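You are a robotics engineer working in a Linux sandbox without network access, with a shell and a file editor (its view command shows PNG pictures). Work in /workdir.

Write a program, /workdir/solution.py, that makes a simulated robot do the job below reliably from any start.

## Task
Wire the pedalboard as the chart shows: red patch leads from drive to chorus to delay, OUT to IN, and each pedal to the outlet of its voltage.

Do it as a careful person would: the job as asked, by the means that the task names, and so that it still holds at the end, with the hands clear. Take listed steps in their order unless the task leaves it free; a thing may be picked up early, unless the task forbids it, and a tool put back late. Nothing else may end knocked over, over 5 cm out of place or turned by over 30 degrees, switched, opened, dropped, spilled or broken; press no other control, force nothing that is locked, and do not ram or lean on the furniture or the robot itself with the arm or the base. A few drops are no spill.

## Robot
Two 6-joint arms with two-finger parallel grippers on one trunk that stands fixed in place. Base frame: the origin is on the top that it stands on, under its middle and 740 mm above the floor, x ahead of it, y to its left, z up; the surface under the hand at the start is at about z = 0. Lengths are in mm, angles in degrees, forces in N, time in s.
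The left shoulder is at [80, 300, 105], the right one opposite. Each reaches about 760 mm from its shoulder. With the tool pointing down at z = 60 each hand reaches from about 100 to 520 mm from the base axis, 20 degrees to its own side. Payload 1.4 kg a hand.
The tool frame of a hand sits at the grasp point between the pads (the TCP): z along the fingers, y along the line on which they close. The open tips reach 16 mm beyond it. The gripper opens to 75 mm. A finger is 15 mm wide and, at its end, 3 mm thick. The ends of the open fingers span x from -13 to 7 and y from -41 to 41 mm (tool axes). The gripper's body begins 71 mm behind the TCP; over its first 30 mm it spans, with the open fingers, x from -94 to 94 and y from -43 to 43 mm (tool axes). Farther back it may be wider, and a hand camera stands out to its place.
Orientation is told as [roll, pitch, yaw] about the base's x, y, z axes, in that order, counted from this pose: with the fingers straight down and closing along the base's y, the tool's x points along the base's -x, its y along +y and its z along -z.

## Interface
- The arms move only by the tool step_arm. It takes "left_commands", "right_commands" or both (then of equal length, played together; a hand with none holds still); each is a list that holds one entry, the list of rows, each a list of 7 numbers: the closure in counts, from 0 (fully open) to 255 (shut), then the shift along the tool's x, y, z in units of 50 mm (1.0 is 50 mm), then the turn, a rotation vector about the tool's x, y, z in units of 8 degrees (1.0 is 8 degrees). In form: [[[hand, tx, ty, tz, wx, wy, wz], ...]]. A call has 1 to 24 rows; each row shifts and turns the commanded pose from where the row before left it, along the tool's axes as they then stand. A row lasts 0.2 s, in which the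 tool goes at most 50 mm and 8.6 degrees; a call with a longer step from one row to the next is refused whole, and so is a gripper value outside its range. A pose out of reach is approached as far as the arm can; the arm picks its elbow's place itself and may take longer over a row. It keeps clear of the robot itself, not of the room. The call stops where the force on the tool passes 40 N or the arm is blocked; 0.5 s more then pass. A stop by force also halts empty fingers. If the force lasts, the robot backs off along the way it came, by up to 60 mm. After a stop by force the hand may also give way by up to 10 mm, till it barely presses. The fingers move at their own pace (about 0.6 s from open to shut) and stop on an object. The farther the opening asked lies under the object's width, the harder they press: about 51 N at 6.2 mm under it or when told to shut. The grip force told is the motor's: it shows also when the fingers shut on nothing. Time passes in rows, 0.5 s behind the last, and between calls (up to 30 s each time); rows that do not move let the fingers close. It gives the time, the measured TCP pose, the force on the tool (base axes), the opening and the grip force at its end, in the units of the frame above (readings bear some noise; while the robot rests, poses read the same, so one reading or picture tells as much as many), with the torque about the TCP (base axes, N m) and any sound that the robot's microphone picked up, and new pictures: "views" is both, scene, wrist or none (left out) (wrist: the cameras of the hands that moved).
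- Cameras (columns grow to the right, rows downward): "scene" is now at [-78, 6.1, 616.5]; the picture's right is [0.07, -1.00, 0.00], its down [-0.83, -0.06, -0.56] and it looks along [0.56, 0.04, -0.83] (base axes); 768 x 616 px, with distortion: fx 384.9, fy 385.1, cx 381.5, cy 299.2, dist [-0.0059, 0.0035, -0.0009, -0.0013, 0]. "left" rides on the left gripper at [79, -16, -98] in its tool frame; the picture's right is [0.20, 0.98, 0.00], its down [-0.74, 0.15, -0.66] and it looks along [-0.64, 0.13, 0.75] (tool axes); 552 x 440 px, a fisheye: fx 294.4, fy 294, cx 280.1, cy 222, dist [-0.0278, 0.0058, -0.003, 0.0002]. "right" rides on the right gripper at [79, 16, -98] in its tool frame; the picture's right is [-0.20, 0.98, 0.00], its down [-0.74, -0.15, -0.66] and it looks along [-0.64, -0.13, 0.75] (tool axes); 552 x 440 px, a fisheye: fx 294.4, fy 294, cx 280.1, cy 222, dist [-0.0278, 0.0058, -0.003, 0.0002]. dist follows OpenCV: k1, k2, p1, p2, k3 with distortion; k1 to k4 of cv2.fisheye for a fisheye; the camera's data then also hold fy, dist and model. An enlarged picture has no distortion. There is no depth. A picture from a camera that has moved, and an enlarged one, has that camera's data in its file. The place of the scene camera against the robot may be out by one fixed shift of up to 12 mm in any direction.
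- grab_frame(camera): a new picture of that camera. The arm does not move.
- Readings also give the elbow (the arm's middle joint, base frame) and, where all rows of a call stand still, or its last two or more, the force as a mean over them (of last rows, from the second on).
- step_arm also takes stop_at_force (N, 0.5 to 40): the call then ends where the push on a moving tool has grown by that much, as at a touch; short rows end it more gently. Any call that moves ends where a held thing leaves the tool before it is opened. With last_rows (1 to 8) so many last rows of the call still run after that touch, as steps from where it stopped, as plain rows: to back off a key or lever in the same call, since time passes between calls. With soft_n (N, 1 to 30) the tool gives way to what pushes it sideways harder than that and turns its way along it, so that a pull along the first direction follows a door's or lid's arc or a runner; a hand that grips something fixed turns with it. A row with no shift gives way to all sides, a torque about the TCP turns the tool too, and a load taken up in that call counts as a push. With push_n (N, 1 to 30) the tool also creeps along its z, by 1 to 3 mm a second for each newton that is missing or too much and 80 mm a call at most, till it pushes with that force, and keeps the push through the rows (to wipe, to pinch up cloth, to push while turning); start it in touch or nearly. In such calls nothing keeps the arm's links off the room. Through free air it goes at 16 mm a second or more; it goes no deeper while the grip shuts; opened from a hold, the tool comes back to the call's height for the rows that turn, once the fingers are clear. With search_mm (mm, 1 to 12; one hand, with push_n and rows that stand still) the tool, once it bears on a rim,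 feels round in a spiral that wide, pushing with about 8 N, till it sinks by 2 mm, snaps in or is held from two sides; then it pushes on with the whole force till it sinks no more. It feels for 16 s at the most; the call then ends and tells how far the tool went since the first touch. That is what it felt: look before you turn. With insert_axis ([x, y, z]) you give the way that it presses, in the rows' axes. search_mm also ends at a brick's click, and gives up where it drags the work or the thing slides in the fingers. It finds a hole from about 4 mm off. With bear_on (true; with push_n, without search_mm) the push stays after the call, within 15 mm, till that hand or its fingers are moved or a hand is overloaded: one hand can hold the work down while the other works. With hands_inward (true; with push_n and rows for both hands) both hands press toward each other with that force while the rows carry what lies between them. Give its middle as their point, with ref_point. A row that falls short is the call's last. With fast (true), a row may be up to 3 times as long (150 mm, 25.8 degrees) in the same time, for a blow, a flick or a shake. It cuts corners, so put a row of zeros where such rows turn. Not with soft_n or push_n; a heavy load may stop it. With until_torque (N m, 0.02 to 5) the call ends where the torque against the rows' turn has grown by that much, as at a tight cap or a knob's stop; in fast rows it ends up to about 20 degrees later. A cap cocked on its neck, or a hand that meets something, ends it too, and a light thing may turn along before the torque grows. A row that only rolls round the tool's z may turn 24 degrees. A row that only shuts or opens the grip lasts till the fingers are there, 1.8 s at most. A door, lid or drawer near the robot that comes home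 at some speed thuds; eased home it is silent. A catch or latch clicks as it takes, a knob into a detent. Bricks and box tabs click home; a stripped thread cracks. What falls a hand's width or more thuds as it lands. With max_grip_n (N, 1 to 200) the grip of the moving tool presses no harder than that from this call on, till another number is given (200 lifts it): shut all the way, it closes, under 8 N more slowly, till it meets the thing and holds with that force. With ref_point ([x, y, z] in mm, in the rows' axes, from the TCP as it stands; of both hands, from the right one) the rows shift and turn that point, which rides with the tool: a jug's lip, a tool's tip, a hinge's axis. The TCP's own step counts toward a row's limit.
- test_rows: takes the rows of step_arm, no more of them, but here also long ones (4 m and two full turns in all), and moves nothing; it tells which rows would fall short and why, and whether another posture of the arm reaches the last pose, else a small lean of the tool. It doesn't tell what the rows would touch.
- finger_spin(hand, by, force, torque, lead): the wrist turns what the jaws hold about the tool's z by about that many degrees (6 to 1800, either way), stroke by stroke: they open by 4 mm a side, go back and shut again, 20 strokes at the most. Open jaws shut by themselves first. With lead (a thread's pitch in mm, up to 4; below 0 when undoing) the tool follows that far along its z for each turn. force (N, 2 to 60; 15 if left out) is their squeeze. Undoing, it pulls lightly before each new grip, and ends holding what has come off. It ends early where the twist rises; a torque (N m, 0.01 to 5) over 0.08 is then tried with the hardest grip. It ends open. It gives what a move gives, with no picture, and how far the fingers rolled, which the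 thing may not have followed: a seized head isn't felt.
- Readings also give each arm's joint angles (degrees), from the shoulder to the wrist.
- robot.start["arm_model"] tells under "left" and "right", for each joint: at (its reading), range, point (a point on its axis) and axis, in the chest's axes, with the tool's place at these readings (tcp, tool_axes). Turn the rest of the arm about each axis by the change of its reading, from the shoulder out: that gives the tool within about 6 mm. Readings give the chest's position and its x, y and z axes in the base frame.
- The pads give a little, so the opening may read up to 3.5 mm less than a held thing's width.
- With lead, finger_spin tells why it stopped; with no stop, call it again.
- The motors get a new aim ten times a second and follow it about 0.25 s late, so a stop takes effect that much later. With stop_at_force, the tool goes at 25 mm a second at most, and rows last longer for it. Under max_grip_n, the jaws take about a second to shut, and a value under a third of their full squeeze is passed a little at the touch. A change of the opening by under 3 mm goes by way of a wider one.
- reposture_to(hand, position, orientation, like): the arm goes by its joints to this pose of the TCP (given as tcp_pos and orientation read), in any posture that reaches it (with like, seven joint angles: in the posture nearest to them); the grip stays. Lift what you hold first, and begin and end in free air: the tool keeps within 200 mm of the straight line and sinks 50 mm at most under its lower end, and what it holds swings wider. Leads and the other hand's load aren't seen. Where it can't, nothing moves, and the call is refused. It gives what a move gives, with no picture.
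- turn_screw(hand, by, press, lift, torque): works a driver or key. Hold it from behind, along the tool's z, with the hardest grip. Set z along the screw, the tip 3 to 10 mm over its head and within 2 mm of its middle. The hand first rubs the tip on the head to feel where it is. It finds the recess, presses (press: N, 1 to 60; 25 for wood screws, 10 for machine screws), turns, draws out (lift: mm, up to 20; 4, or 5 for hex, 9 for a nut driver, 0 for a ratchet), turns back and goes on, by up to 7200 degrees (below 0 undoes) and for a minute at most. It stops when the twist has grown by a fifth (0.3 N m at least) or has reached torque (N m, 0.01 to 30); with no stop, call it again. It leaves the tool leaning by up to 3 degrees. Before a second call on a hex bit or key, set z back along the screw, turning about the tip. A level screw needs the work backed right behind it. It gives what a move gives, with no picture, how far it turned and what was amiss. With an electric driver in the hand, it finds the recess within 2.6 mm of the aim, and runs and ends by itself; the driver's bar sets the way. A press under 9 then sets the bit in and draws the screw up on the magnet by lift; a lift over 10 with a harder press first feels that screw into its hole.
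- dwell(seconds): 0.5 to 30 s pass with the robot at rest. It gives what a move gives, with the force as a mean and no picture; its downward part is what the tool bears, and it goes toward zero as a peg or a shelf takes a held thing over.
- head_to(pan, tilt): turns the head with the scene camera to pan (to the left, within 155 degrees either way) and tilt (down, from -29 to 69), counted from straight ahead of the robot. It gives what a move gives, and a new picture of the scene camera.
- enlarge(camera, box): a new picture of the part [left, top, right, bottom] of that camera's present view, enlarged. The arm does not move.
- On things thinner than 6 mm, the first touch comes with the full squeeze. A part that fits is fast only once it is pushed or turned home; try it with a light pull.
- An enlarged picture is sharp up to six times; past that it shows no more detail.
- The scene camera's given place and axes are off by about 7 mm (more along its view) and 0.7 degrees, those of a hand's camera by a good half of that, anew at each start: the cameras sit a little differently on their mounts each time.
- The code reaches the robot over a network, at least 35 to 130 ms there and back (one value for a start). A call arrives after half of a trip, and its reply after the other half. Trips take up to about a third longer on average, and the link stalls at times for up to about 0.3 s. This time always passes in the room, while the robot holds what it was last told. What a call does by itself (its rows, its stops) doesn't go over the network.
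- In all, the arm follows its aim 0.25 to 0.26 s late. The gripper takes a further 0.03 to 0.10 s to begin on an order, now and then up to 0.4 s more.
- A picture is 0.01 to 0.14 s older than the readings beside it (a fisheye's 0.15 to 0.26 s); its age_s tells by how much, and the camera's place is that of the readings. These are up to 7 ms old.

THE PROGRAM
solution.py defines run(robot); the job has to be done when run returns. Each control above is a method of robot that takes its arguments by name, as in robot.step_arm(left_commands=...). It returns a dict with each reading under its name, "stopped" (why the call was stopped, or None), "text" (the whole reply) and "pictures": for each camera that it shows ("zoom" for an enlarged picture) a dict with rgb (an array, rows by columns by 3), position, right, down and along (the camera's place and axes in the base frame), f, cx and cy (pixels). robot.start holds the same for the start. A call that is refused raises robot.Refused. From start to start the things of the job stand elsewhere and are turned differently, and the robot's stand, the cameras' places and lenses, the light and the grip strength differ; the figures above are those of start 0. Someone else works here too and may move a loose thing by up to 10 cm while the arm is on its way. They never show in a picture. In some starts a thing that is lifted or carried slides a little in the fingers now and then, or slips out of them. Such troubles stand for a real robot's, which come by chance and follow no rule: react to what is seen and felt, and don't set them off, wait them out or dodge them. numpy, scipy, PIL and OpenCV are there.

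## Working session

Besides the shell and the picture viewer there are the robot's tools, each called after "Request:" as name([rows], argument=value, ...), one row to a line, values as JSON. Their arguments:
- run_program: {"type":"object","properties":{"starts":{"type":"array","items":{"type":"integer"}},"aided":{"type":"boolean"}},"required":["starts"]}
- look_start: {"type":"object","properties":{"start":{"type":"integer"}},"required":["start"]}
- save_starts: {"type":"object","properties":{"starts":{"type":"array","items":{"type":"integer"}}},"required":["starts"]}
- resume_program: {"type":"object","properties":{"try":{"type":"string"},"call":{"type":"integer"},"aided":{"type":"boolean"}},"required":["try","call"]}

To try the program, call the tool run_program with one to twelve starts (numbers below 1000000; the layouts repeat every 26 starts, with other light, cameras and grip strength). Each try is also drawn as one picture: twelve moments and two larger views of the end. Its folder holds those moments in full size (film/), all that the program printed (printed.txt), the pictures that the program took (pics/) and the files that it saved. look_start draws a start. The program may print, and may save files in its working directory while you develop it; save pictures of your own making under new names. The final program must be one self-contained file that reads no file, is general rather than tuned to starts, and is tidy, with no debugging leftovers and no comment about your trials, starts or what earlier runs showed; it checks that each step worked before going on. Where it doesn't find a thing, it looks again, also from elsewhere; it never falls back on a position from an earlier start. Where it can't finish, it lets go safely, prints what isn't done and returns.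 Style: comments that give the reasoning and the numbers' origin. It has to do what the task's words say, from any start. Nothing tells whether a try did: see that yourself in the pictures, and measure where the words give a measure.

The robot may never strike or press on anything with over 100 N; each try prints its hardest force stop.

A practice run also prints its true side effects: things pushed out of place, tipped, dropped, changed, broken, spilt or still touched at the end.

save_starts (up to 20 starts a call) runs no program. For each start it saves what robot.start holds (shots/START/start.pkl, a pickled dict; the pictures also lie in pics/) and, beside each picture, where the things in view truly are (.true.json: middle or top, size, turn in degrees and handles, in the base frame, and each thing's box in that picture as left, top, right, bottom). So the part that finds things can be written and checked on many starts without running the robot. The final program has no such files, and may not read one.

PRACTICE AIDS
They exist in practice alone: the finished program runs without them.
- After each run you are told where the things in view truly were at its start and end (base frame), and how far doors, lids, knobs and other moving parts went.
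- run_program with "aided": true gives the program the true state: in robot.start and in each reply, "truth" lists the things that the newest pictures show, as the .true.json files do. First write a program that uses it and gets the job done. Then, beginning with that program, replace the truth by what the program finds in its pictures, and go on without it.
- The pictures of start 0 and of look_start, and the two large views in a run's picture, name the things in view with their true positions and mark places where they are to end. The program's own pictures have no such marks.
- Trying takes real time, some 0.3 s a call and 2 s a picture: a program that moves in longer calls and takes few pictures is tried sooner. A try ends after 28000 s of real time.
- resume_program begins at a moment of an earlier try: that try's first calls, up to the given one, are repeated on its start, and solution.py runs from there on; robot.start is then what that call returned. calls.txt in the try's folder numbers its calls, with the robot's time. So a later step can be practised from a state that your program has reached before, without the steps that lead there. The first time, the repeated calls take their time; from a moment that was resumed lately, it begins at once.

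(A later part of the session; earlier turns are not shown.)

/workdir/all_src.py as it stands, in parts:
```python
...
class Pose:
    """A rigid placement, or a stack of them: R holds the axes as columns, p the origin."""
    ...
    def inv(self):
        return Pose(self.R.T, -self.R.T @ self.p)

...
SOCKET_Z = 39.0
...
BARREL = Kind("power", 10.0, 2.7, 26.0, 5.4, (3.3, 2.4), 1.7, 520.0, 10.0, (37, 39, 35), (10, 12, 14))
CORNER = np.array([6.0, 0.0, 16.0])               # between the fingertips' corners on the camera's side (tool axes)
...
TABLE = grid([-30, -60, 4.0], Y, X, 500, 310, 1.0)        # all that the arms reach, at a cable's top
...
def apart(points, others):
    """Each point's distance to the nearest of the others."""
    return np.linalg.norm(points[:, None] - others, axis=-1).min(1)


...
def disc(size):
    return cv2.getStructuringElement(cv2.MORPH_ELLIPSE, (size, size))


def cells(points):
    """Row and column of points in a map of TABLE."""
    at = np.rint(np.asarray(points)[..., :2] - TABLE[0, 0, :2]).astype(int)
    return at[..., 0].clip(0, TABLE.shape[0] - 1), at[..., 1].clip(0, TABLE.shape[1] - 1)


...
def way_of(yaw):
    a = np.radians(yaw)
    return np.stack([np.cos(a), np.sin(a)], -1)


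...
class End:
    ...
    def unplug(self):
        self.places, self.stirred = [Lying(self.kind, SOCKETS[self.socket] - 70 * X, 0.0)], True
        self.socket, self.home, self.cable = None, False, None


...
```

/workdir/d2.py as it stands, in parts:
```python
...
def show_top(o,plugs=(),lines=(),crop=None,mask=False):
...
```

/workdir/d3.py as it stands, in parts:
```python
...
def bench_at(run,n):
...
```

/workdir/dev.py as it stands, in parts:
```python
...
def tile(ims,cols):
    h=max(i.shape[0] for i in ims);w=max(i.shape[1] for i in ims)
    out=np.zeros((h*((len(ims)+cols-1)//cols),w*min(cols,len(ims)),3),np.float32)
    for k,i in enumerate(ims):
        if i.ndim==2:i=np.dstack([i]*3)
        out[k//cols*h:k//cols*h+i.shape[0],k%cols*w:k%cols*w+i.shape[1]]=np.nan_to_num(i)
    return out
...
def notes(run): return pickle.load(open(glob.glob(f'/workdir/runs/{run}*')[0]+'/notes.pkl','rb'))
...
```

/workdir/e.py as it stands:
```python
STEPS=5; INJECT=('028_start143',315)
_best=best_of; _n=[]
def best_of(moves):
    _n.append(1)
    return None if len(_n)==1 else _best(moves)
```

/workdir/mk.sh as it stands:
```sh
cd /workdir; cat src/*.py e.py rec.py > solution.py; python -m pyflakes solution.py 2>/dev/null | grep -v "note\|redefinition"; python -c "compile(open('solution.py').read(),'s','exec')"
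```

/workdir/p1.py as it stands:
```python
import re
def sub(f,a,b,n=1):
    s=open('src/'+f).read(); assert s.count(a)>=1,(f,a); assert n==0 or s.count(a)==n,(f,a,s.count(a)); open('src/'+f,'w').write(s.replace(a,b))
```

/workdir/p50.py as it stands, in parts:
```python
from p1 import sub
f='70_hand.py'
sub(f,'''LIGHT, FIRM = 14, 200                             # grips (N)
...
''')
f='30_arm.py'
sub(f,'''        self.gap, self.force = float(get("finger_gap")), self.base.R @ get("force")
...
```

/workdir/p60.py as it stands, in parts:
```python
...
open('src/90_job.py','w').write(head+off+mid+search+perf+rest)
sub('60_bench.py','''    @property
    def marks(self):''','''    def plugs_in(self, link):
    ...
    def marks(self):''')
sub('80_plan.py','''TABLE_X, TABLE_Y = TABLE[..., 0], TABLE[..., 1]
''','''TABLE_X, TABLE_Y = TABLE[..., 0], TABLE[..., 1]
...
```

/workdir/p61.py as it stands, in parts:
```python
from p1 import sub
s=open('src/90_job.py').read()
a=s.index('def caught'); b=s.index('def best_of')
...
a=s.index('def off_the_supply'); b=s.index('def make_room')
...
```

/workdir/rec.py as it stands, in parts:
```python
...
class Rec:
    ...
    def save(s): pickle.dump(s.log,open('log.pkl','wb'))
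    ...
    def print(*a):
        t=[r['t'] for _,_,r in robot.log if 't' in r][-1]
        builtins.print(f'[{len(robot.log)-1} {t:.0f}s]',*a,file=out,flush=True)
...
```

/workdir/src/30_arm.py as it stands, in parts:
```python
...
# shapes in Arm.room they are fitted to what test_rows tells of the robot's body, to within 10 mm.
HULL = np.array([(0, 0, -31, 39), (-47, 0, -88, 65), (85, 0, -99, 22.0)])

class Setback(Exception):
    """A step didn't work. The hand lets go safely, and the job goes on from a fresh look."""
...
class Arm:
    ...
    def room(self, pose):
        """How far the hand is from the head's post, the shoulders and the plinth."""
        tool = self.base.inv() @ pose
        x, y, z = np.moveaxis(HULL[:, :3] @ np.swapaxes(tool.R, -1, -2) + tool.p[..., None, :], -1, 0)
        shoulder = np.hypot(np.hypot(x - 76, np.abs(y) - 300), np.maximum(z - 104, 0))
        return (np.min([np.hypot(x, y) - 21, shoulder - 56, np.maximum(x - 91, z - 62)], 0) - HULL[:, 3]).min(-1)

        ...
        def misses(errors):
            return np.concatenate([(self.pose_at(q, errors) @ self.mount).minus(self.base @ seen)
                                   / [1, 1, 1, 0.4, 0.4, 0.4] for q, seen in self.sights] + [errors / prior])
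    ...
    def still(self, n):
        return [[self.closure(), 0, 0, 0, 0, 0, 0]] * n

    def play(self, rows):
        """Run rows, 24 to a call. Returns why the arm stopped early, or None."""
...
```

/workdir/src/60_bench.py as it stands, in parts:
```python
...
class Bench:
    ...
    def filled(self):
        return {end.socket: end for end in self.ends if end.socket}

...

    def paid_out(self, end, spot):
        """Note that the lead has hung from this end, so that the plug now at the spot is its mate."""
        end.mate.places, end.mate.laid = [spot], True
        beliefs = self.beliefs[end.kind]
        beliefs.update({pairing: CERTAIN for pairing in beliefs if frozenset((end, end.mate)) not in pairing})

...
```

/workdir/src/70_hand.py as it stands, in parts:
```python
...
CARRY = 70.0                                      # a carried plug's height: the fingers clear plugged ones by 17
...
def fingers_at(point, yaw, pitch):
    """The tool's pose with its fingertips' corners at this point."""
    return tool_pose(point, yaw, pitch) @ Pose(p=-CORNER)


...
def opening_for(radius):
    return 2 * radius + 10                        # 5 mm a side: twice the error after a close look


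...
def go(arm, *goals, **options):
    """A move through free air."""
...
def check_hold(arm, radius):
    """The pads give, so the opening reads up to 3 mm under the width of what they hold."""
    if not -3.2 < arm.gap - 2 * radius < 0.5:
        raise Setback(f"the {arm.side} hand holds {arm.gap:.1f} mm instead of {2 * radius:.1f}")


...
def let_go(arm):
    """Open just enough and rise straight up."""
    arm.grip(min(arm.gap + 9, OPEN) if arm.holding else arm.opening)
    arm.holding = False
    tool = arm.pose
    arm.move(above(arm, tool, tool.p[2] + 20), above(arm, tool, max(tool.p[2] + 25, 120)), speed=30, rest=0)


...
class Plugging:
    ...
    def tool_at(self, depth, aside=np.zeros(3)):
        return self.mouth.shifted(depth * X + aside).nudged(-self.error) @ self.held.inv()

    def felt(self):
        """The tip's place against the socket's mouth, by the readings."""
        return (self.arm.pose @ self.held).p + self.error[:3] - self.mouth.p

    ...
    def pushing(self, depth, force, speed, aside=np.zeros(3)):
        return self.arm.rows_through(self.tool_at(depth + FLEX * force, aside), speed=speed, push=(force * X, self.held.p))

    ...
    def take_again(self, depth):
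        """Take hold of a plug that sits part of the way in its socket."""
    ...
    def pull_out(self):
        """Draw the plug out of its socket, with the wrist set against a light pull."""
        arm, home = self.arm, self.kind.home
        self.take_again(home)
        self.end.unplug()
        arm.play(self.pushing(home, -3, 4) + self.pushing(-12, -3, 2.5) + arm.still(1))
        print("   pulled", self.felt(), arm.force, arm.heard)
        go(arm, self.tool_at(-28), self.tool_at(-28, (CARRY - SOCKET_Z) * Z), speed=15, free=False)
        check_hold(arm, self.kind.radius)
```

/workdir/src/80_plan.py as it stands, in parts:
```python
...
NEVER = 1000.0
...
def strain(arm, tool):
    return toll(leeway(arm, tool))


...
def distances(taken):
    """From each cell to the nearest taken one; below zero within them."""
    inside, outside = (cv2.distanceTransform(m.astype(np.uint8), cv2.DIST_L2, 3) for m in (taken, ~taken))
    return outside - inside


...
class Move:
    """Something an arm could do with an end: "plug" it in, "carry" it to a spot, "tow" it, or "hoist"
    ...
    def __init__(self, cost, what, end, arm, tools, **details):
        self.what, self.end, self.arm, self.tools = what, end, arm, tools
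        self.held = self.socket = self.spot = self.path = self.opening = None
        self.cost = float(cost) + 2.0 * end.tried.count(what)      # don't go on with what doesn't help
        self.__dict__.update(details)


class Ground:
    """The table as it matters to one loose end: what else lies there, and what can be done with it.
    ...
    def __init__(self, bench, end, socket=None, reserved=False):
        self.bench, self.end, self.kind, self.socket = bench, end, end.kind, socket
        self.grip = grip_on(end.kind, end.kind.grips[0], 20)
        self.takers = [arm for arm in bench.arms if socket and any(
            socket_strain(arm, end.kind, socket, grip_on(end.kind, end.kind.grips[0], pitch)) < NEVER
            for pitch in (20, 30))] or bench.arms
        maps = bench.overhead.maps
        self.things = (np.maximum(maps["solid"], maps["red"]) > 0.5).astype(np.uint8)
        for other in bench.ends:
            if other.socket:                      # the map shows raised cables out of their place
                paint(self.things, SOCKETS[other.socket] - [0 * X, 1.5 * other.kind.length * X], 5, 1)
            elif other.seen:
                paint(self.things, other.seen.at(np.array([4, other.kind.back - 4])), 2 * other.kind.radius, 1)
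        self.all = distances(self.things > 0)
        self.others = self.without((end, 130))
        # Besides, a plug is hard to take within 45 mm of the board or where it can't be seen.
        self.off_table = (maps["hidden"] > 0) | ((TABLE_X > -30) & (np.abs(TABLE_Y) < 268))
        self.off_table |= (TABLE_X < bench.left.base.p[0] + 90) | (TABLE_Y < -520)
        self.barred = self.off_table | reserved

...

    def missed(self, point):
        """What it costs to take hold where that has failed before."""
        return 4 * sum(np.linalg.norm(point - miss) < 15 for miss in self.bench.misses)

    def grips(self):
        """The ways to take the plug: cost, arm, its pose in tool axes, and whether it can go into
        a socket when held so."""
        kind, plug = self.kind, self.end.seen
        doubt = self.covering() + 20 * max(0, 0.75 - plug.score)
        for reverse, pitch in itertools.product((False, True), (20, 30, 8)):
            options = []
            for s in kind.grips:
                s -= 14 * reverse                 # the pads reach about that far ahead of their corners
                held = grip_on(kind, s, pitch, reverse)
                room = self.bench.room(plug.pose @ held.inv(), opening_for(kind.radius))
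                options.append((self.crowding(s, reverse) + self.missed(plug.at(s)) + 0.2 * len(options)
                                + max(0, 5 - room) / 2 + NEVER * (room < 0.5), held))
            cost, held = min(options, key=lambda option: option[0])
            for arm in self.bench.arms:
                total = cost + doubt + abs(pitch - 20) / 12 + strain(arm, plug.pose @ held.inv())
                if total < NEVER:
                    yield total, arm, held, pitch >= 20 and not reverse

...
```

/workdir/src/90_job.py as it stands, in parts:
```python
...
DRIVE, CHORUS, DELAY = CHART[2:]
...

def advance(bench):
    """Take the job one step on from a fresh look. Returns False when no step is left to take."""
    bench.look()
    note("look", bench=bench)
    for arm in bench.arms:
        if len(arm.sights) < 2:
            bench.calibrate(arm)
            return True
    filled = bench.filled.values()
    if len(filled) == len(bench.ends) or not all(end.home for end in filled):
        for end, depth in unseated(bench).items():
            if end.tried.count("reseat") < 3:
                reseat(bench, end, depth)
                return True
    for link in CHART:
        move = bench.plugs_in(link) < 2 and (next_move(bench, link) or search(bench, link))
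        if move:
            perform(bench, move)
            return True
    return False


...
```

View /workdir/v/a.png

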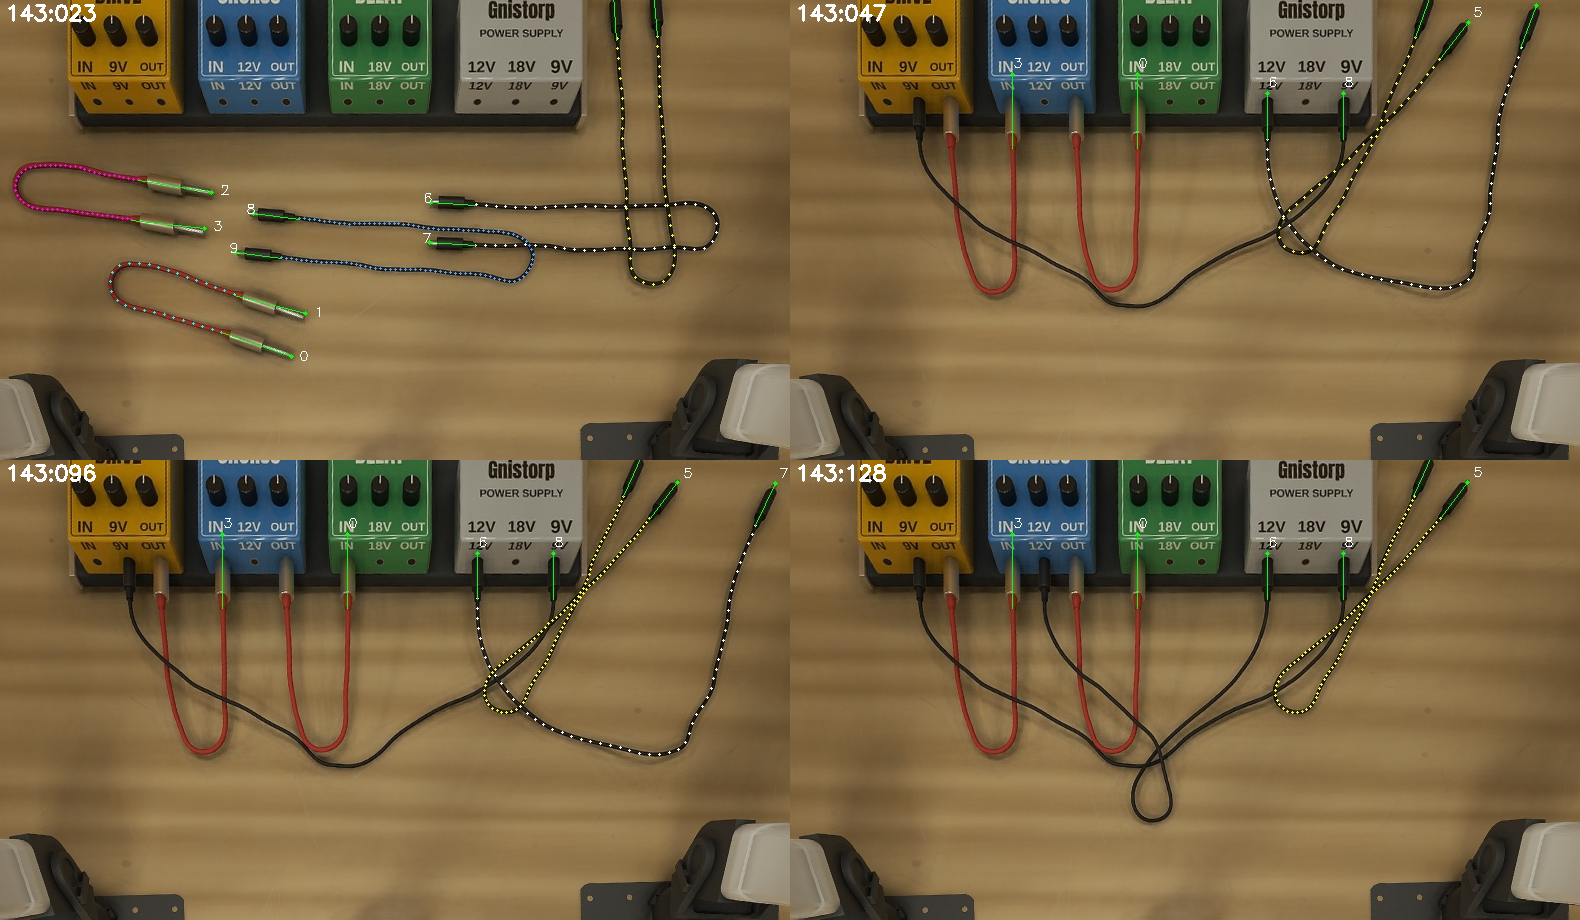

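```bash
cd /workdir && cat > p62.py <<'EOF'
from p1 import sub
sub('70_hand.py','''        """Draw the plug out of its socket, with the wrist set against a light pull."""
        arm, home = self.arm, self.kind.home
        self.take_again(home)
        self.end.unplug()
        arm.play(self.pushing(home, -3, 4) + self.pushing(-12, -3, 2.5) + arm.still(1))
        print("   pulled", self.felt(), arm.force, arm.heard)
        go(arm, self.tool_at(-28), self.tool_at(-28, (CARRY - SOCKET_Z) * Z), speed=15, free=False)
        check_hold(arm, self.kind.radius)
''','''        """Draw the plug straight out of its socket, and lift it."""
        arm, self.end.home = self.arm, False
        self.take_again(self.kind.home)
        for force in self.kind.forces:
            arm.play(self.pushing(self.felt()[0], -force, 4) + self.pushing(-6, -force, 2.5) + arm.still(1))
            print("   pulled", self.felt(), arm.force, arm.heard)
            if self.felt()[0] < -5:
                self.end.unplug()
                go(arm, self.tool_at(-28), self.tool_at(-28, (CARRY - SOCKET_Z) * Z), speed=15, free=False)
                return check_hold(arm, self.kind.radius)
        arm.move(arm.pose, free=False)
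        let_go(arm)
        raise Setback(f"the {self.kind.name} plug doesn't come out")
''')
sub('80_plan.py','''        for reverse, pitch in itertools.product((False, True), (20, 30, 8)):
            options = []
            for s in kind.grips:
                s -= 14 * reverse                 # the pads reach about that far ahead of their corners
''','''        for reverse, pitch, shorter in itertools.product((False, True), (20, 30, 8), (0, 11)):
            options = []
            for s in kind.grips:
                s -= 14 * reverse + shorter       # the pads reach 14 mm ahead of their corners
''')
sub('80_plan.py','''                total = cost + doubt + abs(pitch - 20) / 12 + strain(arm, plug.pose @ held.inv())
                if total < NEVER:
                    yield total, arm, held, pitch >= 20 and not reverse''','''                total = cost + doubt + abs(pitch - 20) / 12 + shorter / 11 + strain(arm, plug.pose @ held.inv())
                if total < NEVER:
                    yield total, arm, held, pitch >= 20 and not (reverse or shorter)''')
sub('80_plan.py','''        self.cost = float(cost) + 2.0 * end.tried.count(what)      # don't go on with what doesn't help
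''','''        tried = end.tried + end.mate.tried * (what == "tow")
        self.cost = float(cost) + 2.0 * tried.count(what)          # don't go on with what doesn't help
''')
sub('30_arm.py','''HULL = np''','''PLINTH = 91.0                                     # the robot's foot reaches this far ahead
HULL = np''')
sub('30_arm.py','np.maximum(x - 91, z - 62)','np.maximum(x - PLINTH, z - 62)')
sub('80_plan.py','bench.left.base.p[0] + 90)','bench.left.base.p[0] + PLINTH)')
sub('90_job.py','''def advance(bench):''','''def off_the_robot(bench):
    """If a power lead's loop lies against the robot's foot, draw it towards the board and aside.
    Returns whether there was such a loop, and a place to pinch it."""
    maps, end = bench.overhead.maps, bench.filled[DELAY[2]]
    ahead = bench.left.base.inv()(TABLE)[..., 0] - PLINTH
    cables = (maps["solid"] > 0.5) & (maps["hidden"] == 0) & (ahead > -5) & (ahead < 110)
    parts = cv2.connectedComponents(cv2.dilate(cables.astype(np.uint8), disc(5)))[1] * cables
    near = (ahead < 10) | (distances(maps["hidden"] > 0) < 4)
    loops = np.isin(parts, np.intersect1d(parts[near & cables], parts[ahead > 60]))
    print("   nearest", ahead[cables & (distances(~cables) > 1)].min(initial=110))
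    if not loops.any() or end.tried.count("tow") > 3:
        return False
    points, tips, options = TABLE[loops][::3, :2], TABLE[loops & near][:, :2], []
    for yaw, arm, aside in itertools.product(range(-120, 121, 15), bench.arms, (-60, 60)):
        line = points[:, None] + np.arange(-10, 11, 2.0)[:, None] * way_of(yaw)
        beside = np.mean([cables[cells(line + off * way_of(yaw + 90))].mean(1) for off in (-11, -8, -5, 5, 8, 11)], 0)
        tools = [fingers_at((points + pull) @ [X, Y], yaw, 5) for pull in ([0, 0], [50, aside])]
        costs = (10 * (1 - cables[cells(line)].mean(1)) + 30 * beside + apart(points, tips) / 30 + (aside > 0)
                 + sum(strain(arm, tool) for tool in tools) + Ground.missed(bench, points))
        options.append((costs.min(), arm, [Pose(tool.R, tool.p[costs.argmin()]) for tool in tools]))
    move = best_of(Move(cost, "tow", end, arm, tools) for cost, arm, tools in options if cost < NEVER)
    if move:
        print("STEP loop", 0, move.arm.side, "cost", move.cost, [tool(CORNER) for tool in move.tools])
        end.tried.append("tow")
        bench.misses.append(move.tools[0](CORNER)[:2])
        move.arm.opening = opening_for(BARREL.cable_radius)
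        tow(move.arm, end, *move.tools)
    return bool(move)


def advance(bench):''')
sub('90_job.py','Ground.missed(bench, points)','bench.missed(points)')
sub('90_job.py','''            return True
    return False


def run''','''            return True
    return len(filled) == len(bench.ends) and off_the_robot(bench)


def run''')
sub('80_plan.py','''    def missed(self, point):
        """What it costs to take hold where that has failed before."""
        return 4 * sum(np.linalg.norm(point - miss) < 15 for miss in self.bench.misses)

''','')
sub('80_plan.py','self.missed(','self.bench.missed(',2)
sub('60_bench.py','''    def paid_out(''','''    def missed(self, points):
        """What it costs to take hold where that has failed before."""
        return 4 * sum(np.linalg.norm(points - miss, axis=-1) < 15 for miss in self.misses)

    def paid_out(''')
EOF
PYTHONPATH=. python p62.py; echo "STEPS=50" > e.py; sh mk.sh
cat > t52.py <<'EOF'
from d3 import *
import time
def tow(arm,end,a,b): print('   would tow',arm.side,a(CORNER),b(CORNER)); global TT; TT=[a(CORNER)[:2],b(CORNER)[:2]]
ims=[]
for d in sorted(glob.glob('runs/02[0138]_*')):
    r=os.path.basename(d).replace('_start','/')
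    nts=notes(os.path.basename(d)); ls=[(i,k) for w,i,k in nts if w=='look']
    if not ls or not all(ls[-1][1]['sockets']) or ls[-1][1]['base'][1][0]<-372: continue
    b=bench_at(r,ls[-1][0]); print(r,b.left.base.p); TT=None
    import d3; d3.tow=tow; import dev; dev.tow=tow
    off_the_robot(b)
    im=show_top(b.overhead,[],[np.linspace(*TT,10)] if TT else [])[250:610,250:850]; ims.append(cv2.resize(im,None,fx=.66,fy=.66))
save(tile(ims,4))
EOF
python t52.py
```

```text
020/114 [-350.53  -59.4     0.  ]
   nearest -3.8829464040393304
STEP loop 0 left cost 3.3189826483265557 [array([-190.,  284.,    0.]), array([-140.,  224.,    0.])]
   would tow left [-190.  284.    0.] [-140.  224.    0.]
020/121 [-342.43  -38.63   -0.  ]
   nearest -3.5398973222079064
STEP loop 0 right cost 9.566484564258865 [array([-197., -413.,    0.]), array([-147., -473.,    0.])]
   would tow right [-197. -413.    0.] [-147. -473.    0.]
020/123 [-345.46   15.7     0.01]
   nearest -3.5625976151874283
STEP loop 0 right cost 9.855272858460316 [array([-182., -334.,    0.]), array([-132., -394.,    0.])]
   would tow right [-182. -334.    0.] [-132. -394.    0.]
023/140 [-333.45  -67.86   -0.01]
   nearest 9.497523563883533
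STEP loop 0 left cost 1.944329973215892 [array([-200.,  -34.,    0.]), array([-150.,  -94.,    0.])]
   would tow left [-200.  -34.    0.] [-150.  -94.    0.]
```

View /workdir/v/a.png

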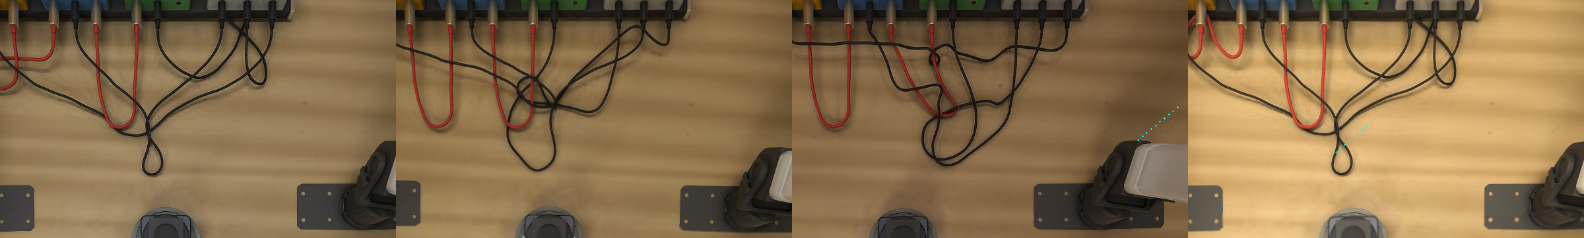

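```bash
cd /workdir && cat > p63.py <<'EOF'
from p1 import sub
sub('90_job.py','''    ahead = bench.left.base.inv()(TABLE)[..., 0] - PLINTH
    cables = (maps["solid"] > 0.5) & (maps["hidden"] == 0) & (ahead > -5) & (ahead < 110)
''','''    ahead, aside, _ = np.moveaxis(bench.left.base.inv()(TABLE) - PLINTH * X, -1, 0)
    cables = (maps["solid"] > 0.5) & (ahead > 0) & (ahead < 110) & (np.abs(aside) < 215)      # between the shoulders
''')
sub('90_job.py','''    near = (ahead < 10) | (distances(maps["hidden"] > 0) < 4)
''','''    near = ahead < 10
''')
sub('90_job.py','for yaw, arm, aside in itertools.product(range(-120, 121, 15), bench.arms, (-60, 60))','for yaw, arm, shift in itertools.product(range(-120, 121, 15), bench.arms, (-60, 60))')
sub('90_job.py','[50, aside]','[50, shift]')
sub('90_job.py','(aside > 0)','(shift > 0)')
EOF
PYTHONPATH=. python p63.py; sh mk.sh; python t52.py
```

```text
020/114 [-350.53  -59.4     0.  ]
   nearest 1.090516890507331
020/121 [-342.43  -38.63   -0.  ]
   nearest 1.2248737513015442
020/123 [-345.46   15.7     0.01]
   nearest 1.435676786994975
023/140 [-333.45  -67.86   -0.01]
   nearest 9.497523563883533
STEP loop 0 left cost 1.944329973215892 [array([-200.,  -34.,    0.]), array([-150.,  -94.,    0.])]
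   would tow left [-200.  -34.    0.] [-150.  -94.    0.]
```

Request:
run_program(starts=[144,146,147,148,150,152,160,163,164,165])

```text
start 144: the program ran to its end; ended at 681 s after 517 calls; force stops 0; side effects: none; picture: runs/030_start144/film.png
truly, at the start (base frame, mm): red patch lead middle [193.0, 155.0, 3.0]; patch plug middle [180.0, 51.0, 7.0], turned -64.0 degrees; patch plug middle [142.0, 64.0, 7.0], turned -72.0 degrees; red patch lead middle [270.0, 250.0, 3.0]; patch plug middle [332.0, 166.0, 7.0], turned -20.0 degrees; patch plug middle [296.0, 149.0, 7.0], turned -28.0 degrees; black power lead middle [209.0, -235.0, 2.0]; black power plug middle [214.0, -85.0, 6.0], turned -2.0 degrees; black power plug middle [253.0, -91.0, 6.0], turned 1.0 degrees; black power lead middle [342.0, -106.0, 2.0]; black power plug middle [283.0, 32.0, 6.0], turned 23.0 degrees; black power plug middle [321.0, 43.0, 6.0], turned 26.0 degrees; black power lead middle [258.0, -377.0, 2.0]; black power plug middle [407.0, -351.0, 6.0], turned -82.0 degrees; black power plug middle [407.0, -392.0, 6.0], turned -79.0 degrees; pedalboard middle [462.0, 10.0, 40.0], turned -90.0 degrees
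truly, at the end (base frame, mm): red patch lead middle [287.0, 27.0, 20.0]; patch plug middle [386.0, 49.0, 40.0], turned 88.0 degrees; patch plug middle [385.0, -9.0, 40.0], turned 87.0 degrees; red patch lead middle [285.0, 137.0, 28.0]; patch plug middle [386.0, 167.0, 40.0], turned -89.0 degrees; patch plug middle [386.0, 109.0, 40.0], turned 82.0 degrees; black power lead middle [256.0, -28.0, 24.0]; black power plug middle [379.0, 79.0, 40.0], turned 82.0 degrees; black power plug middle [378.0, -131.0, 40.0], turned -87.0 degrees; black power lead middle [301.0, -1.0, 31.0]; black power plug middle [378.0, -203.0, 40.0], turned -81.0 degrees; black power plug middle [380.0, 196.0, 40.0], turned -90.0 degrees; black power lead middle [242.0, -107.0, 25.0]; black power plug middle [379.0, -39.0, 40.0], turned -70.0 degrees; black power plug middle [378.0, -167.0, 40.0], turned -86.0 degrees; steel rule middle [170.0, 590.0, 201.0], turned 8.0 degrees

start 146: the program ran to its end; ended at 647 s after 511 calls; force stops 0; side effects: none; picture: runs/030_start146/film.png
truly, at the start (base frame, mm): red patch lead middle [158.0, 188.0, 3.0]; patch plug middle [234.0, 115.0, 7.0], turned -11.0 degrees; patch plug middle [201.0, 93.0, 7.0], turned -19.0 degrees; red patch lead middle [347.0, 284.0, 3.0]; patch plug middle [351.0, 179.0, 7.0], turned -55.0 degrees; patch plug middle [311.0, 186.0, 7.0], turned -63.0 degrees; black power lead middle [268.0, -129.0, 3.0]; black power plug middle [220.0, 13.0, 5.0], turned -167.0 degrees; black power plug middle [258.0, 22.0, 5.0], turned -168.0 degrees; black power lead middle [374.0, -96.0, 2.0]; black power plug middle [312.0, 41.0, 6.0], turned 24.0 degrees; black power plug middle [351.0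, 53.0, 6.0], turned 27.0 degrees; black power lead middle [307.0, -259.0, 3.0]; black power plug middle [439.0, -329.0, 6.0], turned 52.0 degrees; black power plug middle [417.0, -363.0, 6.0], turned -48.0 degrees; pedalboard middle [462.0, -11.0, 40.0], turned -89.0 degrees
truly, at the end (base frame, mm): red patch lead middle [285.0, -6.0, 24.0]; patch plug middle [385.0, 25.0, 40.0], turned -88.0 degrees; patch plug middle [386.0, -32.0, 40.0], turned 67.0 degrees; red patch lead middle [282.0, 112.0, 26.0]; patch plug middle [382.0, 143.0, 40.0], turned -87.0 degrees; patch plug middle [383.0, 85.0, 40.0], turned 78.0 degrees; black power lead middle [271.0, -82.0, 36.0]; black power plug middle [382.0, -155.0, 39.0], turned 79.0 degrees; black power plug middle [378.0, 55.0, 40.0], turned 87.0 degrees; black power lead middle [282.0, -171.0, 15.0]; black power plug middle [383.0, -191.0, 40.0], turned -87.0 degrees; black power plug middle [380.0, -63.0, 40.0], turned -85.0 degrees; black power lead middle [293.0, -29.0, 32.0]; black power plug middle [375.0, 173.0, 40.0], turned 90.0 degrees; black power plug middle [384.0, -227.0, 40.0], turned 89.0 degrees; steel rule middle [170.0, 590.0, 201.0], turned 8.0 degrees

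start 147: the program ran to its end; ended at 640 s after 487 calls; force stops 0; side effects: none; picture: runs/030_start147/film.png
truly, at the start (base frame, mm): red patch lead middle [184.0, 296.0, 3.0]; patch plug middle [209.0, 194.0, 7.0], turned -9.0 degrees; patch plug middle [169.0, 194.0, 7.0], turned -7.0 degrees; red patch lead middle [249.0, 280.0, 3.0]; patch plug middle [296.0, 187.0, 7.0], turned -153.0 degrees; patch plug middle [258.0, 175.0, 7.0], turned -148.0 degrees; black power lead middle [245.0, -117.0, 3.0]; black power plug middle [163.0, 11.0, 6.0], turned 24.0 degrees; black power plug middle [201.0, 26.0, 6.0], turned 14.0 degrees; black power lead middle [228.0, -69.0, 3.0]; black power plug middle [239.0, 78.0, 5.0], turned -13.0 degrees; black power plug middle [279.0, 75.0, 5.0], turned -9.0 degrees; black power lead middle [366.0, -268.0, 2.0]; black power plug middle [516.0, -256.0, 6.0], turned -83.0 degrees; black power plug middle [514.0, -296.0, 6.0], turned -75.0 degrees; pedalboard middle [409.0, 50.0, 40.0], turned -89.0 degrees
truly, at the end (base frame, mm): red patch lead middle [231.0, 55.0, 26.0]; patch plug middle [331.0, 87.0, 40.0], turned -88.0 degrees; patch plug middle [332.0, 29.0, 40.0], turned 86.0 degrees; red patch lead middle [229.0, 173.0, 25.0]; patch plug middle [329.0, 205.0, 40.0], turned -88.0 degrees; patch plug middle [330.0, 147.0, 40.0], turned 72.0 degrees; black power lead middle [223.0, 33.0, 20.0]; black power plug middle [322.0, 235.0, 40.0], turned -83.0 degrees; black power plug middle [329.0, -165.0, 40.0], turned -86.0 degrees; black power lead middle [202.0, 6.0, 18.0]; black power plug middle [328.0, -93.0, 40.0], turned -87.0 degrees; black power plug middle [324.0, 117.0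, 40.0], turned -89.0 degrees; black power lead middle [216.0, -106.0, 17.0]; black power plug middle [329.0, -129.0, 40.0], turned 78.0 degrees; black power plug middle [327.0, -1.0, 40.0], turned -86.0 degrees; pedalboard middle [409.0, 50.0, 40.0], turned -89.0 degrees

start 148: the program ran to its end; ended at 1023 s after 776 calls; force stops 1, the hardest at 40 N; side effects: none; picture: runs/030_start148/film.png
truly, at the start (base frame, mm): red patch lead middle [160.0, 320.0, 3.0]; patch plug middle [226.0, 239.0, 7.0], turned -18.0 degrees; patch plug middle [191.0, 220.0, 7.0], turned -25.0 degrees; red patch lead middle [357.0, 312.0, 3.0]; patch plug middle [333.0, 211.0, 7.0], turned -143.0 degrees; patch plug middle [296.0, 227.0, 7.0], turned -52.0 degrees; black power lead middle [269.0, -1.0, 3.0]; black power plug middle [183.0, 122.0, 5.0], turned -152.0 degrees; black power plug middle [218.0, 141.0, 5.0], turned -151.0 degrees; black power lead middle [279.0, -95.0, 3.0]; black power plug middle [288.0, 54.0, 6.0], turned -111.0 degrees; black power plug middle [326.0, 48.0, 6.0], turned -180.0 degrees; black power lead middle [428.0, -154.0, 2.0]; black power plug middle [574.0, -189.0, 6.0], turned -105.0 degrees; black power plug middle [561.0, -226.0, 6.0], turned 58.0 degrees; pedalboard middle [466.0, 127.0, 40.0], turned -91.0 degrees
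truly, at the end (base frame, mm): red patch lead middle [290.0, 258.0, 27.0]; patch plug middle [392.0, 285.0, 40.0], turned -88.0 degrees; patch plug middle [391.0, 227.0, 40.0], turned -86.0 degrees; red patch lead middle [289.0, 141.0, 21.0]; patch plug middle [390.0, 167.0, 40.0], turned -90.0 degrees; patch plug middle [389.0, 109.0, 40.0], turned 80.0 degrees; black power lead middle [284.0, 81.0, 23.0]; black power plug middle [380.0, -13.0, 40.0], turned 93.0 degrees; black power plug middle [384.0, 197.0, 40.0], turned 90.0 degrees; black power lead middle [296.0, 107.0, 23.0]; black power plug middle [379.0, -85.0, 39.0], turned -86.0 degrees; black power plug middle [386.0, 314.0, 40.0], turned -89.0 degrees; black power lead middle [245.0, 14.0, 27.0]; black power plug middle [382.0, 79.0, 41.0], turned -78.0 degrees; black power plug middle [379.0, -49.0, 40.0], turned -115.0 degrees; pedalboard middle [466.0, 127.0, 40.0], turned -91.0 degrees

start 150: the program ran to its end; ended at 678 s after 539 calls; force stops 0; side effects: none; picture: runs/030_start150/film.png
truly, at the start (base frame, mm): red patch lead middle [249.0, 328.0, 3.0]; patch plug middle [269.0, 225.0, 7.0], turned -5.0 degrees; patch plug middle [229.0, 225.0, 7.0], turned -39.0 degrees; red patch lead middle [292.0, 190.0, 3.0]; patch plug middle [323.0, 99.0, 7.0], turned 8.0 degrees; patch plug middle [286.0, 84.0, 7.0], turned -150.0 degrees; black power lead middle [292.0, -190.0, 3.0]; black power plug middle [229.0, -45.0, 6.0], turned 176.0 degrees; black power plug middle [271.0, -48.0, 6.0], turned -33.0 degrees; black power lead middle [299.0, -175.0, 4.0]; black power plug middle [304.0, -22.0, 5.0], turned -10.0 degrees; black power plug middle [343.0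, -33.0, 5.0], turned -11.0 degrees; black power lead middle [322.0, -367.0, 2.0]; black power plug middle [455.0, -296.0, 6.0], turned -62.0 degrees; black power plug middle [469.0, -334.0, 6.0], turned -59.0 degrees; pedalboard middle [461.0, -2.0, 40.0], turned -90.0 degrees
truly, at the end (base frame, mm): red patch lead middle [282.0, 122.0, 26.0]; patch plug middle [383.0, 153.0, 40.0], turned -88.0 degrees; patch plug middle [384.0, 95.0, 40.0], turned -82.0 degrees; red patch lead middle [289.0, 27.0, 24.0]; patch plug middle [384.0, 35.0, 40.0], turned -85.0 degrees; patch plug middle [384.0, -23.0, 40.0], turned -23.0 degrees; black power lead middle [254.0, -47.0, 16.0]; black power plug middle [379.0, -145.0, 40.0], turned 83.0 degrees; black power plug middle [377.0, 65.0, 40.0], turned -85.0 degrees; black power lead middle [275.0, -16.0, 21.0]; black power plug middle [377.0, 183.0, 40.0], turned -77.0 degrees; black power plug middle [380.0, -217.0, 40.0], turned 78.0 degrees; black power lead middle [245.0, -131.0, 16.0]; black power plug middle [379.0, -181.0, 40.0], turned -85.0 degrees; black power plug middle [378.0, -53.0, 40.0], turned -80.0 degrees; pedalboard middle [461.0, -2.0, 40.0], turned -90.0 degrees

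start 152: the program ran to its end; ended at 579 s after 467 calls; force stops 0; side effects: none; picture: runs/030_start152/film.png
truly, at the start (base frame, mm): red patch lead middle [208.0, 376.0, 3.0]; patch plug middle [271.0, 293.0, 7.0], turned -20.0 degrees; patch plug middle [235.0, 275.0, 7.0], turned -28.0 degrees; red patch lead middle [344.0, 401.0, 3.0]; patch plug middle [360.0, 297.0, 7.0], turned -97.0 degrees; patch plug middle [320.0, 299.0, 7.0], turned -35.0 degrees; black power lead middle [261.0, 13.0, 2.0]; black power plug middle [190.0, 146.0, 6.0], turned 28.0 degrees; black power plug middle [228.0, 160.0, 6.0], turned 31.0 degrees; black power lead middle [366.0, 60.0, 2.0]; black power plug middle [298.0, 194.0, 6.0], turned 27.0 degrees; black power plug middle [336.0, 207.0, 6.0], turned 30.0 degrees; black power lead middle [446.0, -150.0, 2.0]; black power plug middle [600.0, -145.0, 6.0], turned -105.0 degrees; black power plug middle [585.0, -182.0, 6.0], turned -105.0 degrees; pedalboard middle [460.0, 143.0, 40.0], turned -90.0 degrees
truly, at the end (base frame, mm): red patch lead middle [281.0, 150.0, 27.0]; patch plug middle [382.0, 181.0, 40.0], turned -88.0 degrees; patch plug middle [383.0, 123.0, 40.0], turned 71.0 degrees; red patch lead middle [281.0, 268.0, 27.0]; patch plug middle [382.0, 299.0, 40.0], turned -88.0 degrees; patch plug middle [382.0, 241.0, 40.0], turned 83.0 degrees; black power lead middle [255.0, 94.0, 25.0]; black power plug middle [376.0, 211.0, 40.0], turned -90.0 degrees; black power plug middle [377.0, 1.0, 40.0], turned -81.0 degrees; black power lead middle [285.0, -15.0, 16.0]; black power plug middle [377.0, -35.0, 40.0], turned -86.0 degrees; black power plug middle [377.0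, 93.0, 40.0], turned -86.0 degrees; black power lead middle [316.0, 138.0, 39.0]; black power plug middle [375.0, 328.0, 40.0], turned -95.0 degrees; black power plug middle [378.0, -71.0, 40.0], turned -89.0 degrees; pedalboard middle [460.0, 143.0, 40.0], turned -90.0 degrees

start 160: the program ran to its end; ended at 808 s after 627 calls; force stops 0; side effects: none; picture: runs/030_start160/film.png
truly, at the start (base frame, mm): red patch lead middle [178.0, 209.0, 3.0]; patch plug middle [228.0, 117.0, 7.0], turned -28.0 degrees; patch plug middle [190.0, 105.0, 7.0], turned -36.0 degrees; red patch lead middle [340.0, 308.0, 3.0]; patch plug middle [365.0, 207.0, 7.0], turned -43.0 degrees; patch plug middle [326.0, 205.0, 7.0], turned -51.0 degrees; black power lead middle [321.0, -72.0, 2.0]; black power plug middle [310.0, 78.0, 6.0], turned 7.0 degrees; black power plug middle [350.0, 76.0, 6.0], turned 27.0 degrees; black power lead middle [399.0, -148.0, 2.0]; black power plug middle [327.0, -16.0, 6.0], turned -74.0 degrees; black power plug middle [364.0, -1.0, 6.0], turned 44.0 degrees; black power lead middle [315.0, -331.0, 2.0]; black power plug middle [465.0, -342.0, 6.0], turned -94.0 degrees; black power plug middle [457.0, -381.0, 6.0], turned -91.0 degrees; pedalboard middle [471.0, 3.0, 40.0], turned -90.0 degrees
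truly, at the end (base frame, mm): red patch lead middle [293.0, 11.0, 25.0]; patch plug middle [394.0, 41.0, 40.0], turned -89.0 degrees; patch plug middle [394.0, -17.0, 40.0], turned 81.0 degrees; red patch lead middle [292.0, 129.0, 28.0]; patch plug middle [394.0, 159.0, 40.0], turned -89.0 degrees; patch plug middle [394.0, 101.0, 40.0], turned 83.0 degrees; black power lead middle [271.0, -39.0, 29.0]; black power plug middle [388.0, 71.0, 41.0], turned 75.0 degrees; black power plug middle [388.0, -139.0, 41.0], turned -97.0 degrees; black power lead middle [407.0, -182.0, 6.0]; black power plug middle [380.0, -8.0, 6.0], turned 15.0 degrees; black power plug middle [388.0, -175.0, 40.0], turned -92.0 degrees; black power lead middle [312.0, -13.0, 34.0]; black power plug middle [388.0, -210.0, 40.0], turned -92.0 degrees; black power plug middle [388.0, 189.0, 40.0], turned -92.0 degrees; pedalboard middle [471.0, 3.0, 40.0], turned -90.0 degrees

start 163: the program ran to its end; ended at 680 s after 521 calls; force stops 0; side effects: none; picture: runs/030_start163/film.png
truly, at the start (base frame, mm): red patch lead middle [214.0, 290.0, 3.0]; patch plug middle [233.0, 187.0, 7.0], turned -34.0 degrees; patch plug middle [193.0, 188.0, 7.0], turned -32.0 degrees; red patch lead middle [280.0, 283.0, 3.0]; patch plug middle [342.0, 199.0, 7.0], turned -101.0 degrees; patch plug middle [306.0, 182.0, 7.0], turned -17.0 degrees; black power lead middle [255.0, -43.0, 3.0]; black power plug middle [183.0, 90.0, 5.0], turned -161.0 degrees; black power plug middle [221.0, 103.0, 5.0], turned -160.0 degrees; black power lead middle [236.0, -97.0, 3.0]; black power plug middle [300.0, 39.0, 6.0], turned -85.0 degrees; black power plug middle [333.0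, 17.0, 6.0], turned -24.0 degrees; black power lead middle [450.0, -171.0, 2.0]; black power plug middle [603.0, -163.0, 6.0], turned -106.0 degrees; black power plug middle [588.0, -199.0, 6.0], turned -106.0 degrees; pedalboard middle [471.0, 103.0, 40.0], turned -90.0 degrees
truly, at the end (base frame, mm): red patch lead middle [293.0, 111.0, 26.0]; patch plug middle [394.0, 141.0, 40.0], turned -89.0 degrees; patch plug middle [394.0, 83.0, 40.0], turned 84.0 degrees; red patch lead middle [293.0, 229.0, 27.0]; patch plug middle [394.0, 259.0, 40.0], turned -89.0 degrees; patch plug middle [394.0, 201.0, 40.0], turned 83.0 degrees; black power lead middle [266.0, 74.0, 25.0]; black power plug middle [388.0, 171.0, 40.0], turned -87.0 degrees; black power plug middle [388.0, -39.0, 40.0], turned 80.0 degrees; black power lead middle [309.0, 90.0, 34.0]; black power plug middle [388.0, -111.0, 40.0], turned -85.0 degrees; black power plug middle [388.0, 289.0, 40.0], turned 98.0 degrees; black power lead middle [251.0, -20.0, 28.0]; black power plug middle [388.0, 52.0, 41.0], turned -30.0 degrees; black power plug middle [388.0, -75.0, 40.0], turned 143.0 degrees; pedalboard middle [471.0, 103.0, 40.0], turned -90.0 degrees

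start 164: the program ran to its end; ended at 885 s after 654 calls; force stops 1, the hardest at 134 N; side effects: pb power b is still touched; picture: runs/030_start164/film.png
truly, at the start (base frame, mm): red patch lead middle [144.0, 331.0, 3.0]; patch plug middle [204.0, 246.0, 7.0], turned -22.0 degrees; patch plug middle [167.0, 230.0, 7.0], turned -30.0 degrees; red patch lead middle [267.0, 366.0, 3.0]; patch plug middle [301.0, 267.0, 7.0], turned -38.0 degrees; patch plug middle [262.0, 262.0, 7.0], turned -45.0 degrees; black power lead middle [228.0, -26.0, 4.0]; black power plug middle [139.0, 96.0, 5.0], turned -150.0 degrees; black power plug middle [172.0, 112.0, 5.0], turned -157.0 degrees; black power lead middle [262.0, -87.0, 7.0]; black power plug middle [269.0, 63.0, 5.0], turned 166.0 degrees; black power plug middle [306.0, 56.0, 5.0], turned 176.0 degrees; black power lead middle [321.0, -139.0, 4.0]; black power plug middle [473.0, -148.0, 5.0], turned -103.0 degrees; black power plug middle [462.0, -188.0, 5.0], turned -103.0 degrees; pedalboard middle [416.0, 204.0, 40.0], turned -91.0 degrees
truly, at the end (base frame, mm): red patch lead middle [240.0, 328.0, 35.0]; patch plug middle [342.0, 361.0, 40.0], turned -89.0 degrees; patch plug middle [341.0, 303.0, 40.0], turned -92.0 degrees; red patch lead middle [243.0, 195.0, 33.0]; patch plug middle [340.0, 243.0, 40.0], turned -86.0 degrees; patch plug middle [339.0, 185.0, 40.0], turned 87.0 degrees; black power lead middle [210.0, 168.0, 23.0]; black power plug middle [334.0, 273.0, 40.0], turned -91.0 degrees; black power plug middle [331.0, 64.0, 40.0], turned 70.0 degrees; black power lead middle [249.0, 188.0, 30.0]; black power plug middle [330.0, -9.0, 40.0], turned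 -91.0 degrees; black power plug middle [336.0, 391.0, 40.0], turned -96.0 degrees; black power lead middle [233.0, -223.0, 35.0]; black power plug middle [294.0, -410.0, 6.0], turned -164.0 degrees; black power plug middle [290.0, -147.0, 110.0], turned 147.0 degrees; pedalboard middle [417.0, 204.0, 40.0], turned -91.0 degrees

start 165: the program ran to its end; ended at 1000 s after 720 calls; force stops 0; side effects: none; picture: runs/030_start165/film.png
truly, at the start (base frame, mm): red patch lead middle [228.0, 280.0, 3.0]; patch plug middle [234.0, 176.0, 7.0], turned -54.0 degrees; patch plug middle [195.0, 181.0, 7.0], turned -61.0 degrees; red patch lead middle [284.0, 278.0, 3.0]; patch plug middle [312.0, 177.0, 7.0], turned -41.0 degrees; patch plug middle [272.0, 174.0, 7.0], turned -49.0 degrees; black power lead middle [230.0, -136.0, 3.0]; black power plug middle [176.0, 5.0, 5.0], turned -165.0 degrees; black power plug middle [215.0, 14.0, 5.0], turned -168.0 degrees; black power lead middle [338.0, -94.0, 31.0]; black power plug middle [264.0, 21.0, 5.0], turned 32.0 degrees; black power plug middle [298.0, 41.0, 6.0], turned 39.0 degrees; black power lead middle [186.0, -164.0, 3.0]; black power plug middle [324.0, -218.0, 6.0], turned -126.0 degrees; black power plug middle [307.0, -256.0, 6.0], turned -170.0 degrees; pedalboard middle [415.0, 71.0, 40.0], turned -90.0 degrees
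truly, at the end (base frame, mm): red patch lead middle [236.0, 79.0, 27.0]; patch plug middle [338.0, 109.0, 40.0], turned -89.0 degrees; patch plug middle [338.0, 51.0, 40.0], turned 84.0 degrees; red patch lead middle [236.0, 197.0, 26.0]; patch plug middle [338.0, 227.0, 40.0], turned -89.0 degrees; patch plug middle [338.0, 169.0, 40.0], turned 80.0 degrees; black power lead middle [233.0, 59.0, 19.0]; black power plug middle [331.0, 257.0, 40.0], turned -89.0 degrees; black power plug middle [332.0, -143.0, 40.0], turned 81.0 degrees; black power lead middle [220.0, 22.0, 18.0]; black power plug middle [332.0, -71.0, 40.0], turned -85.0 degrees; black power plug middle [331.0, 139.0, 40.0], turned 90.0 degrees; black power lead middle [215.0, -28.0, 20.0]; black power plug middle [332.0, -107.0, 40.0], turned -91.0 degrees; black power plug middle [332.0, 21.0, 40.0], turned 91.0 degrees; pedalboard middle [415.0, 71.0, 40.0], turned -90.0 degrees
```

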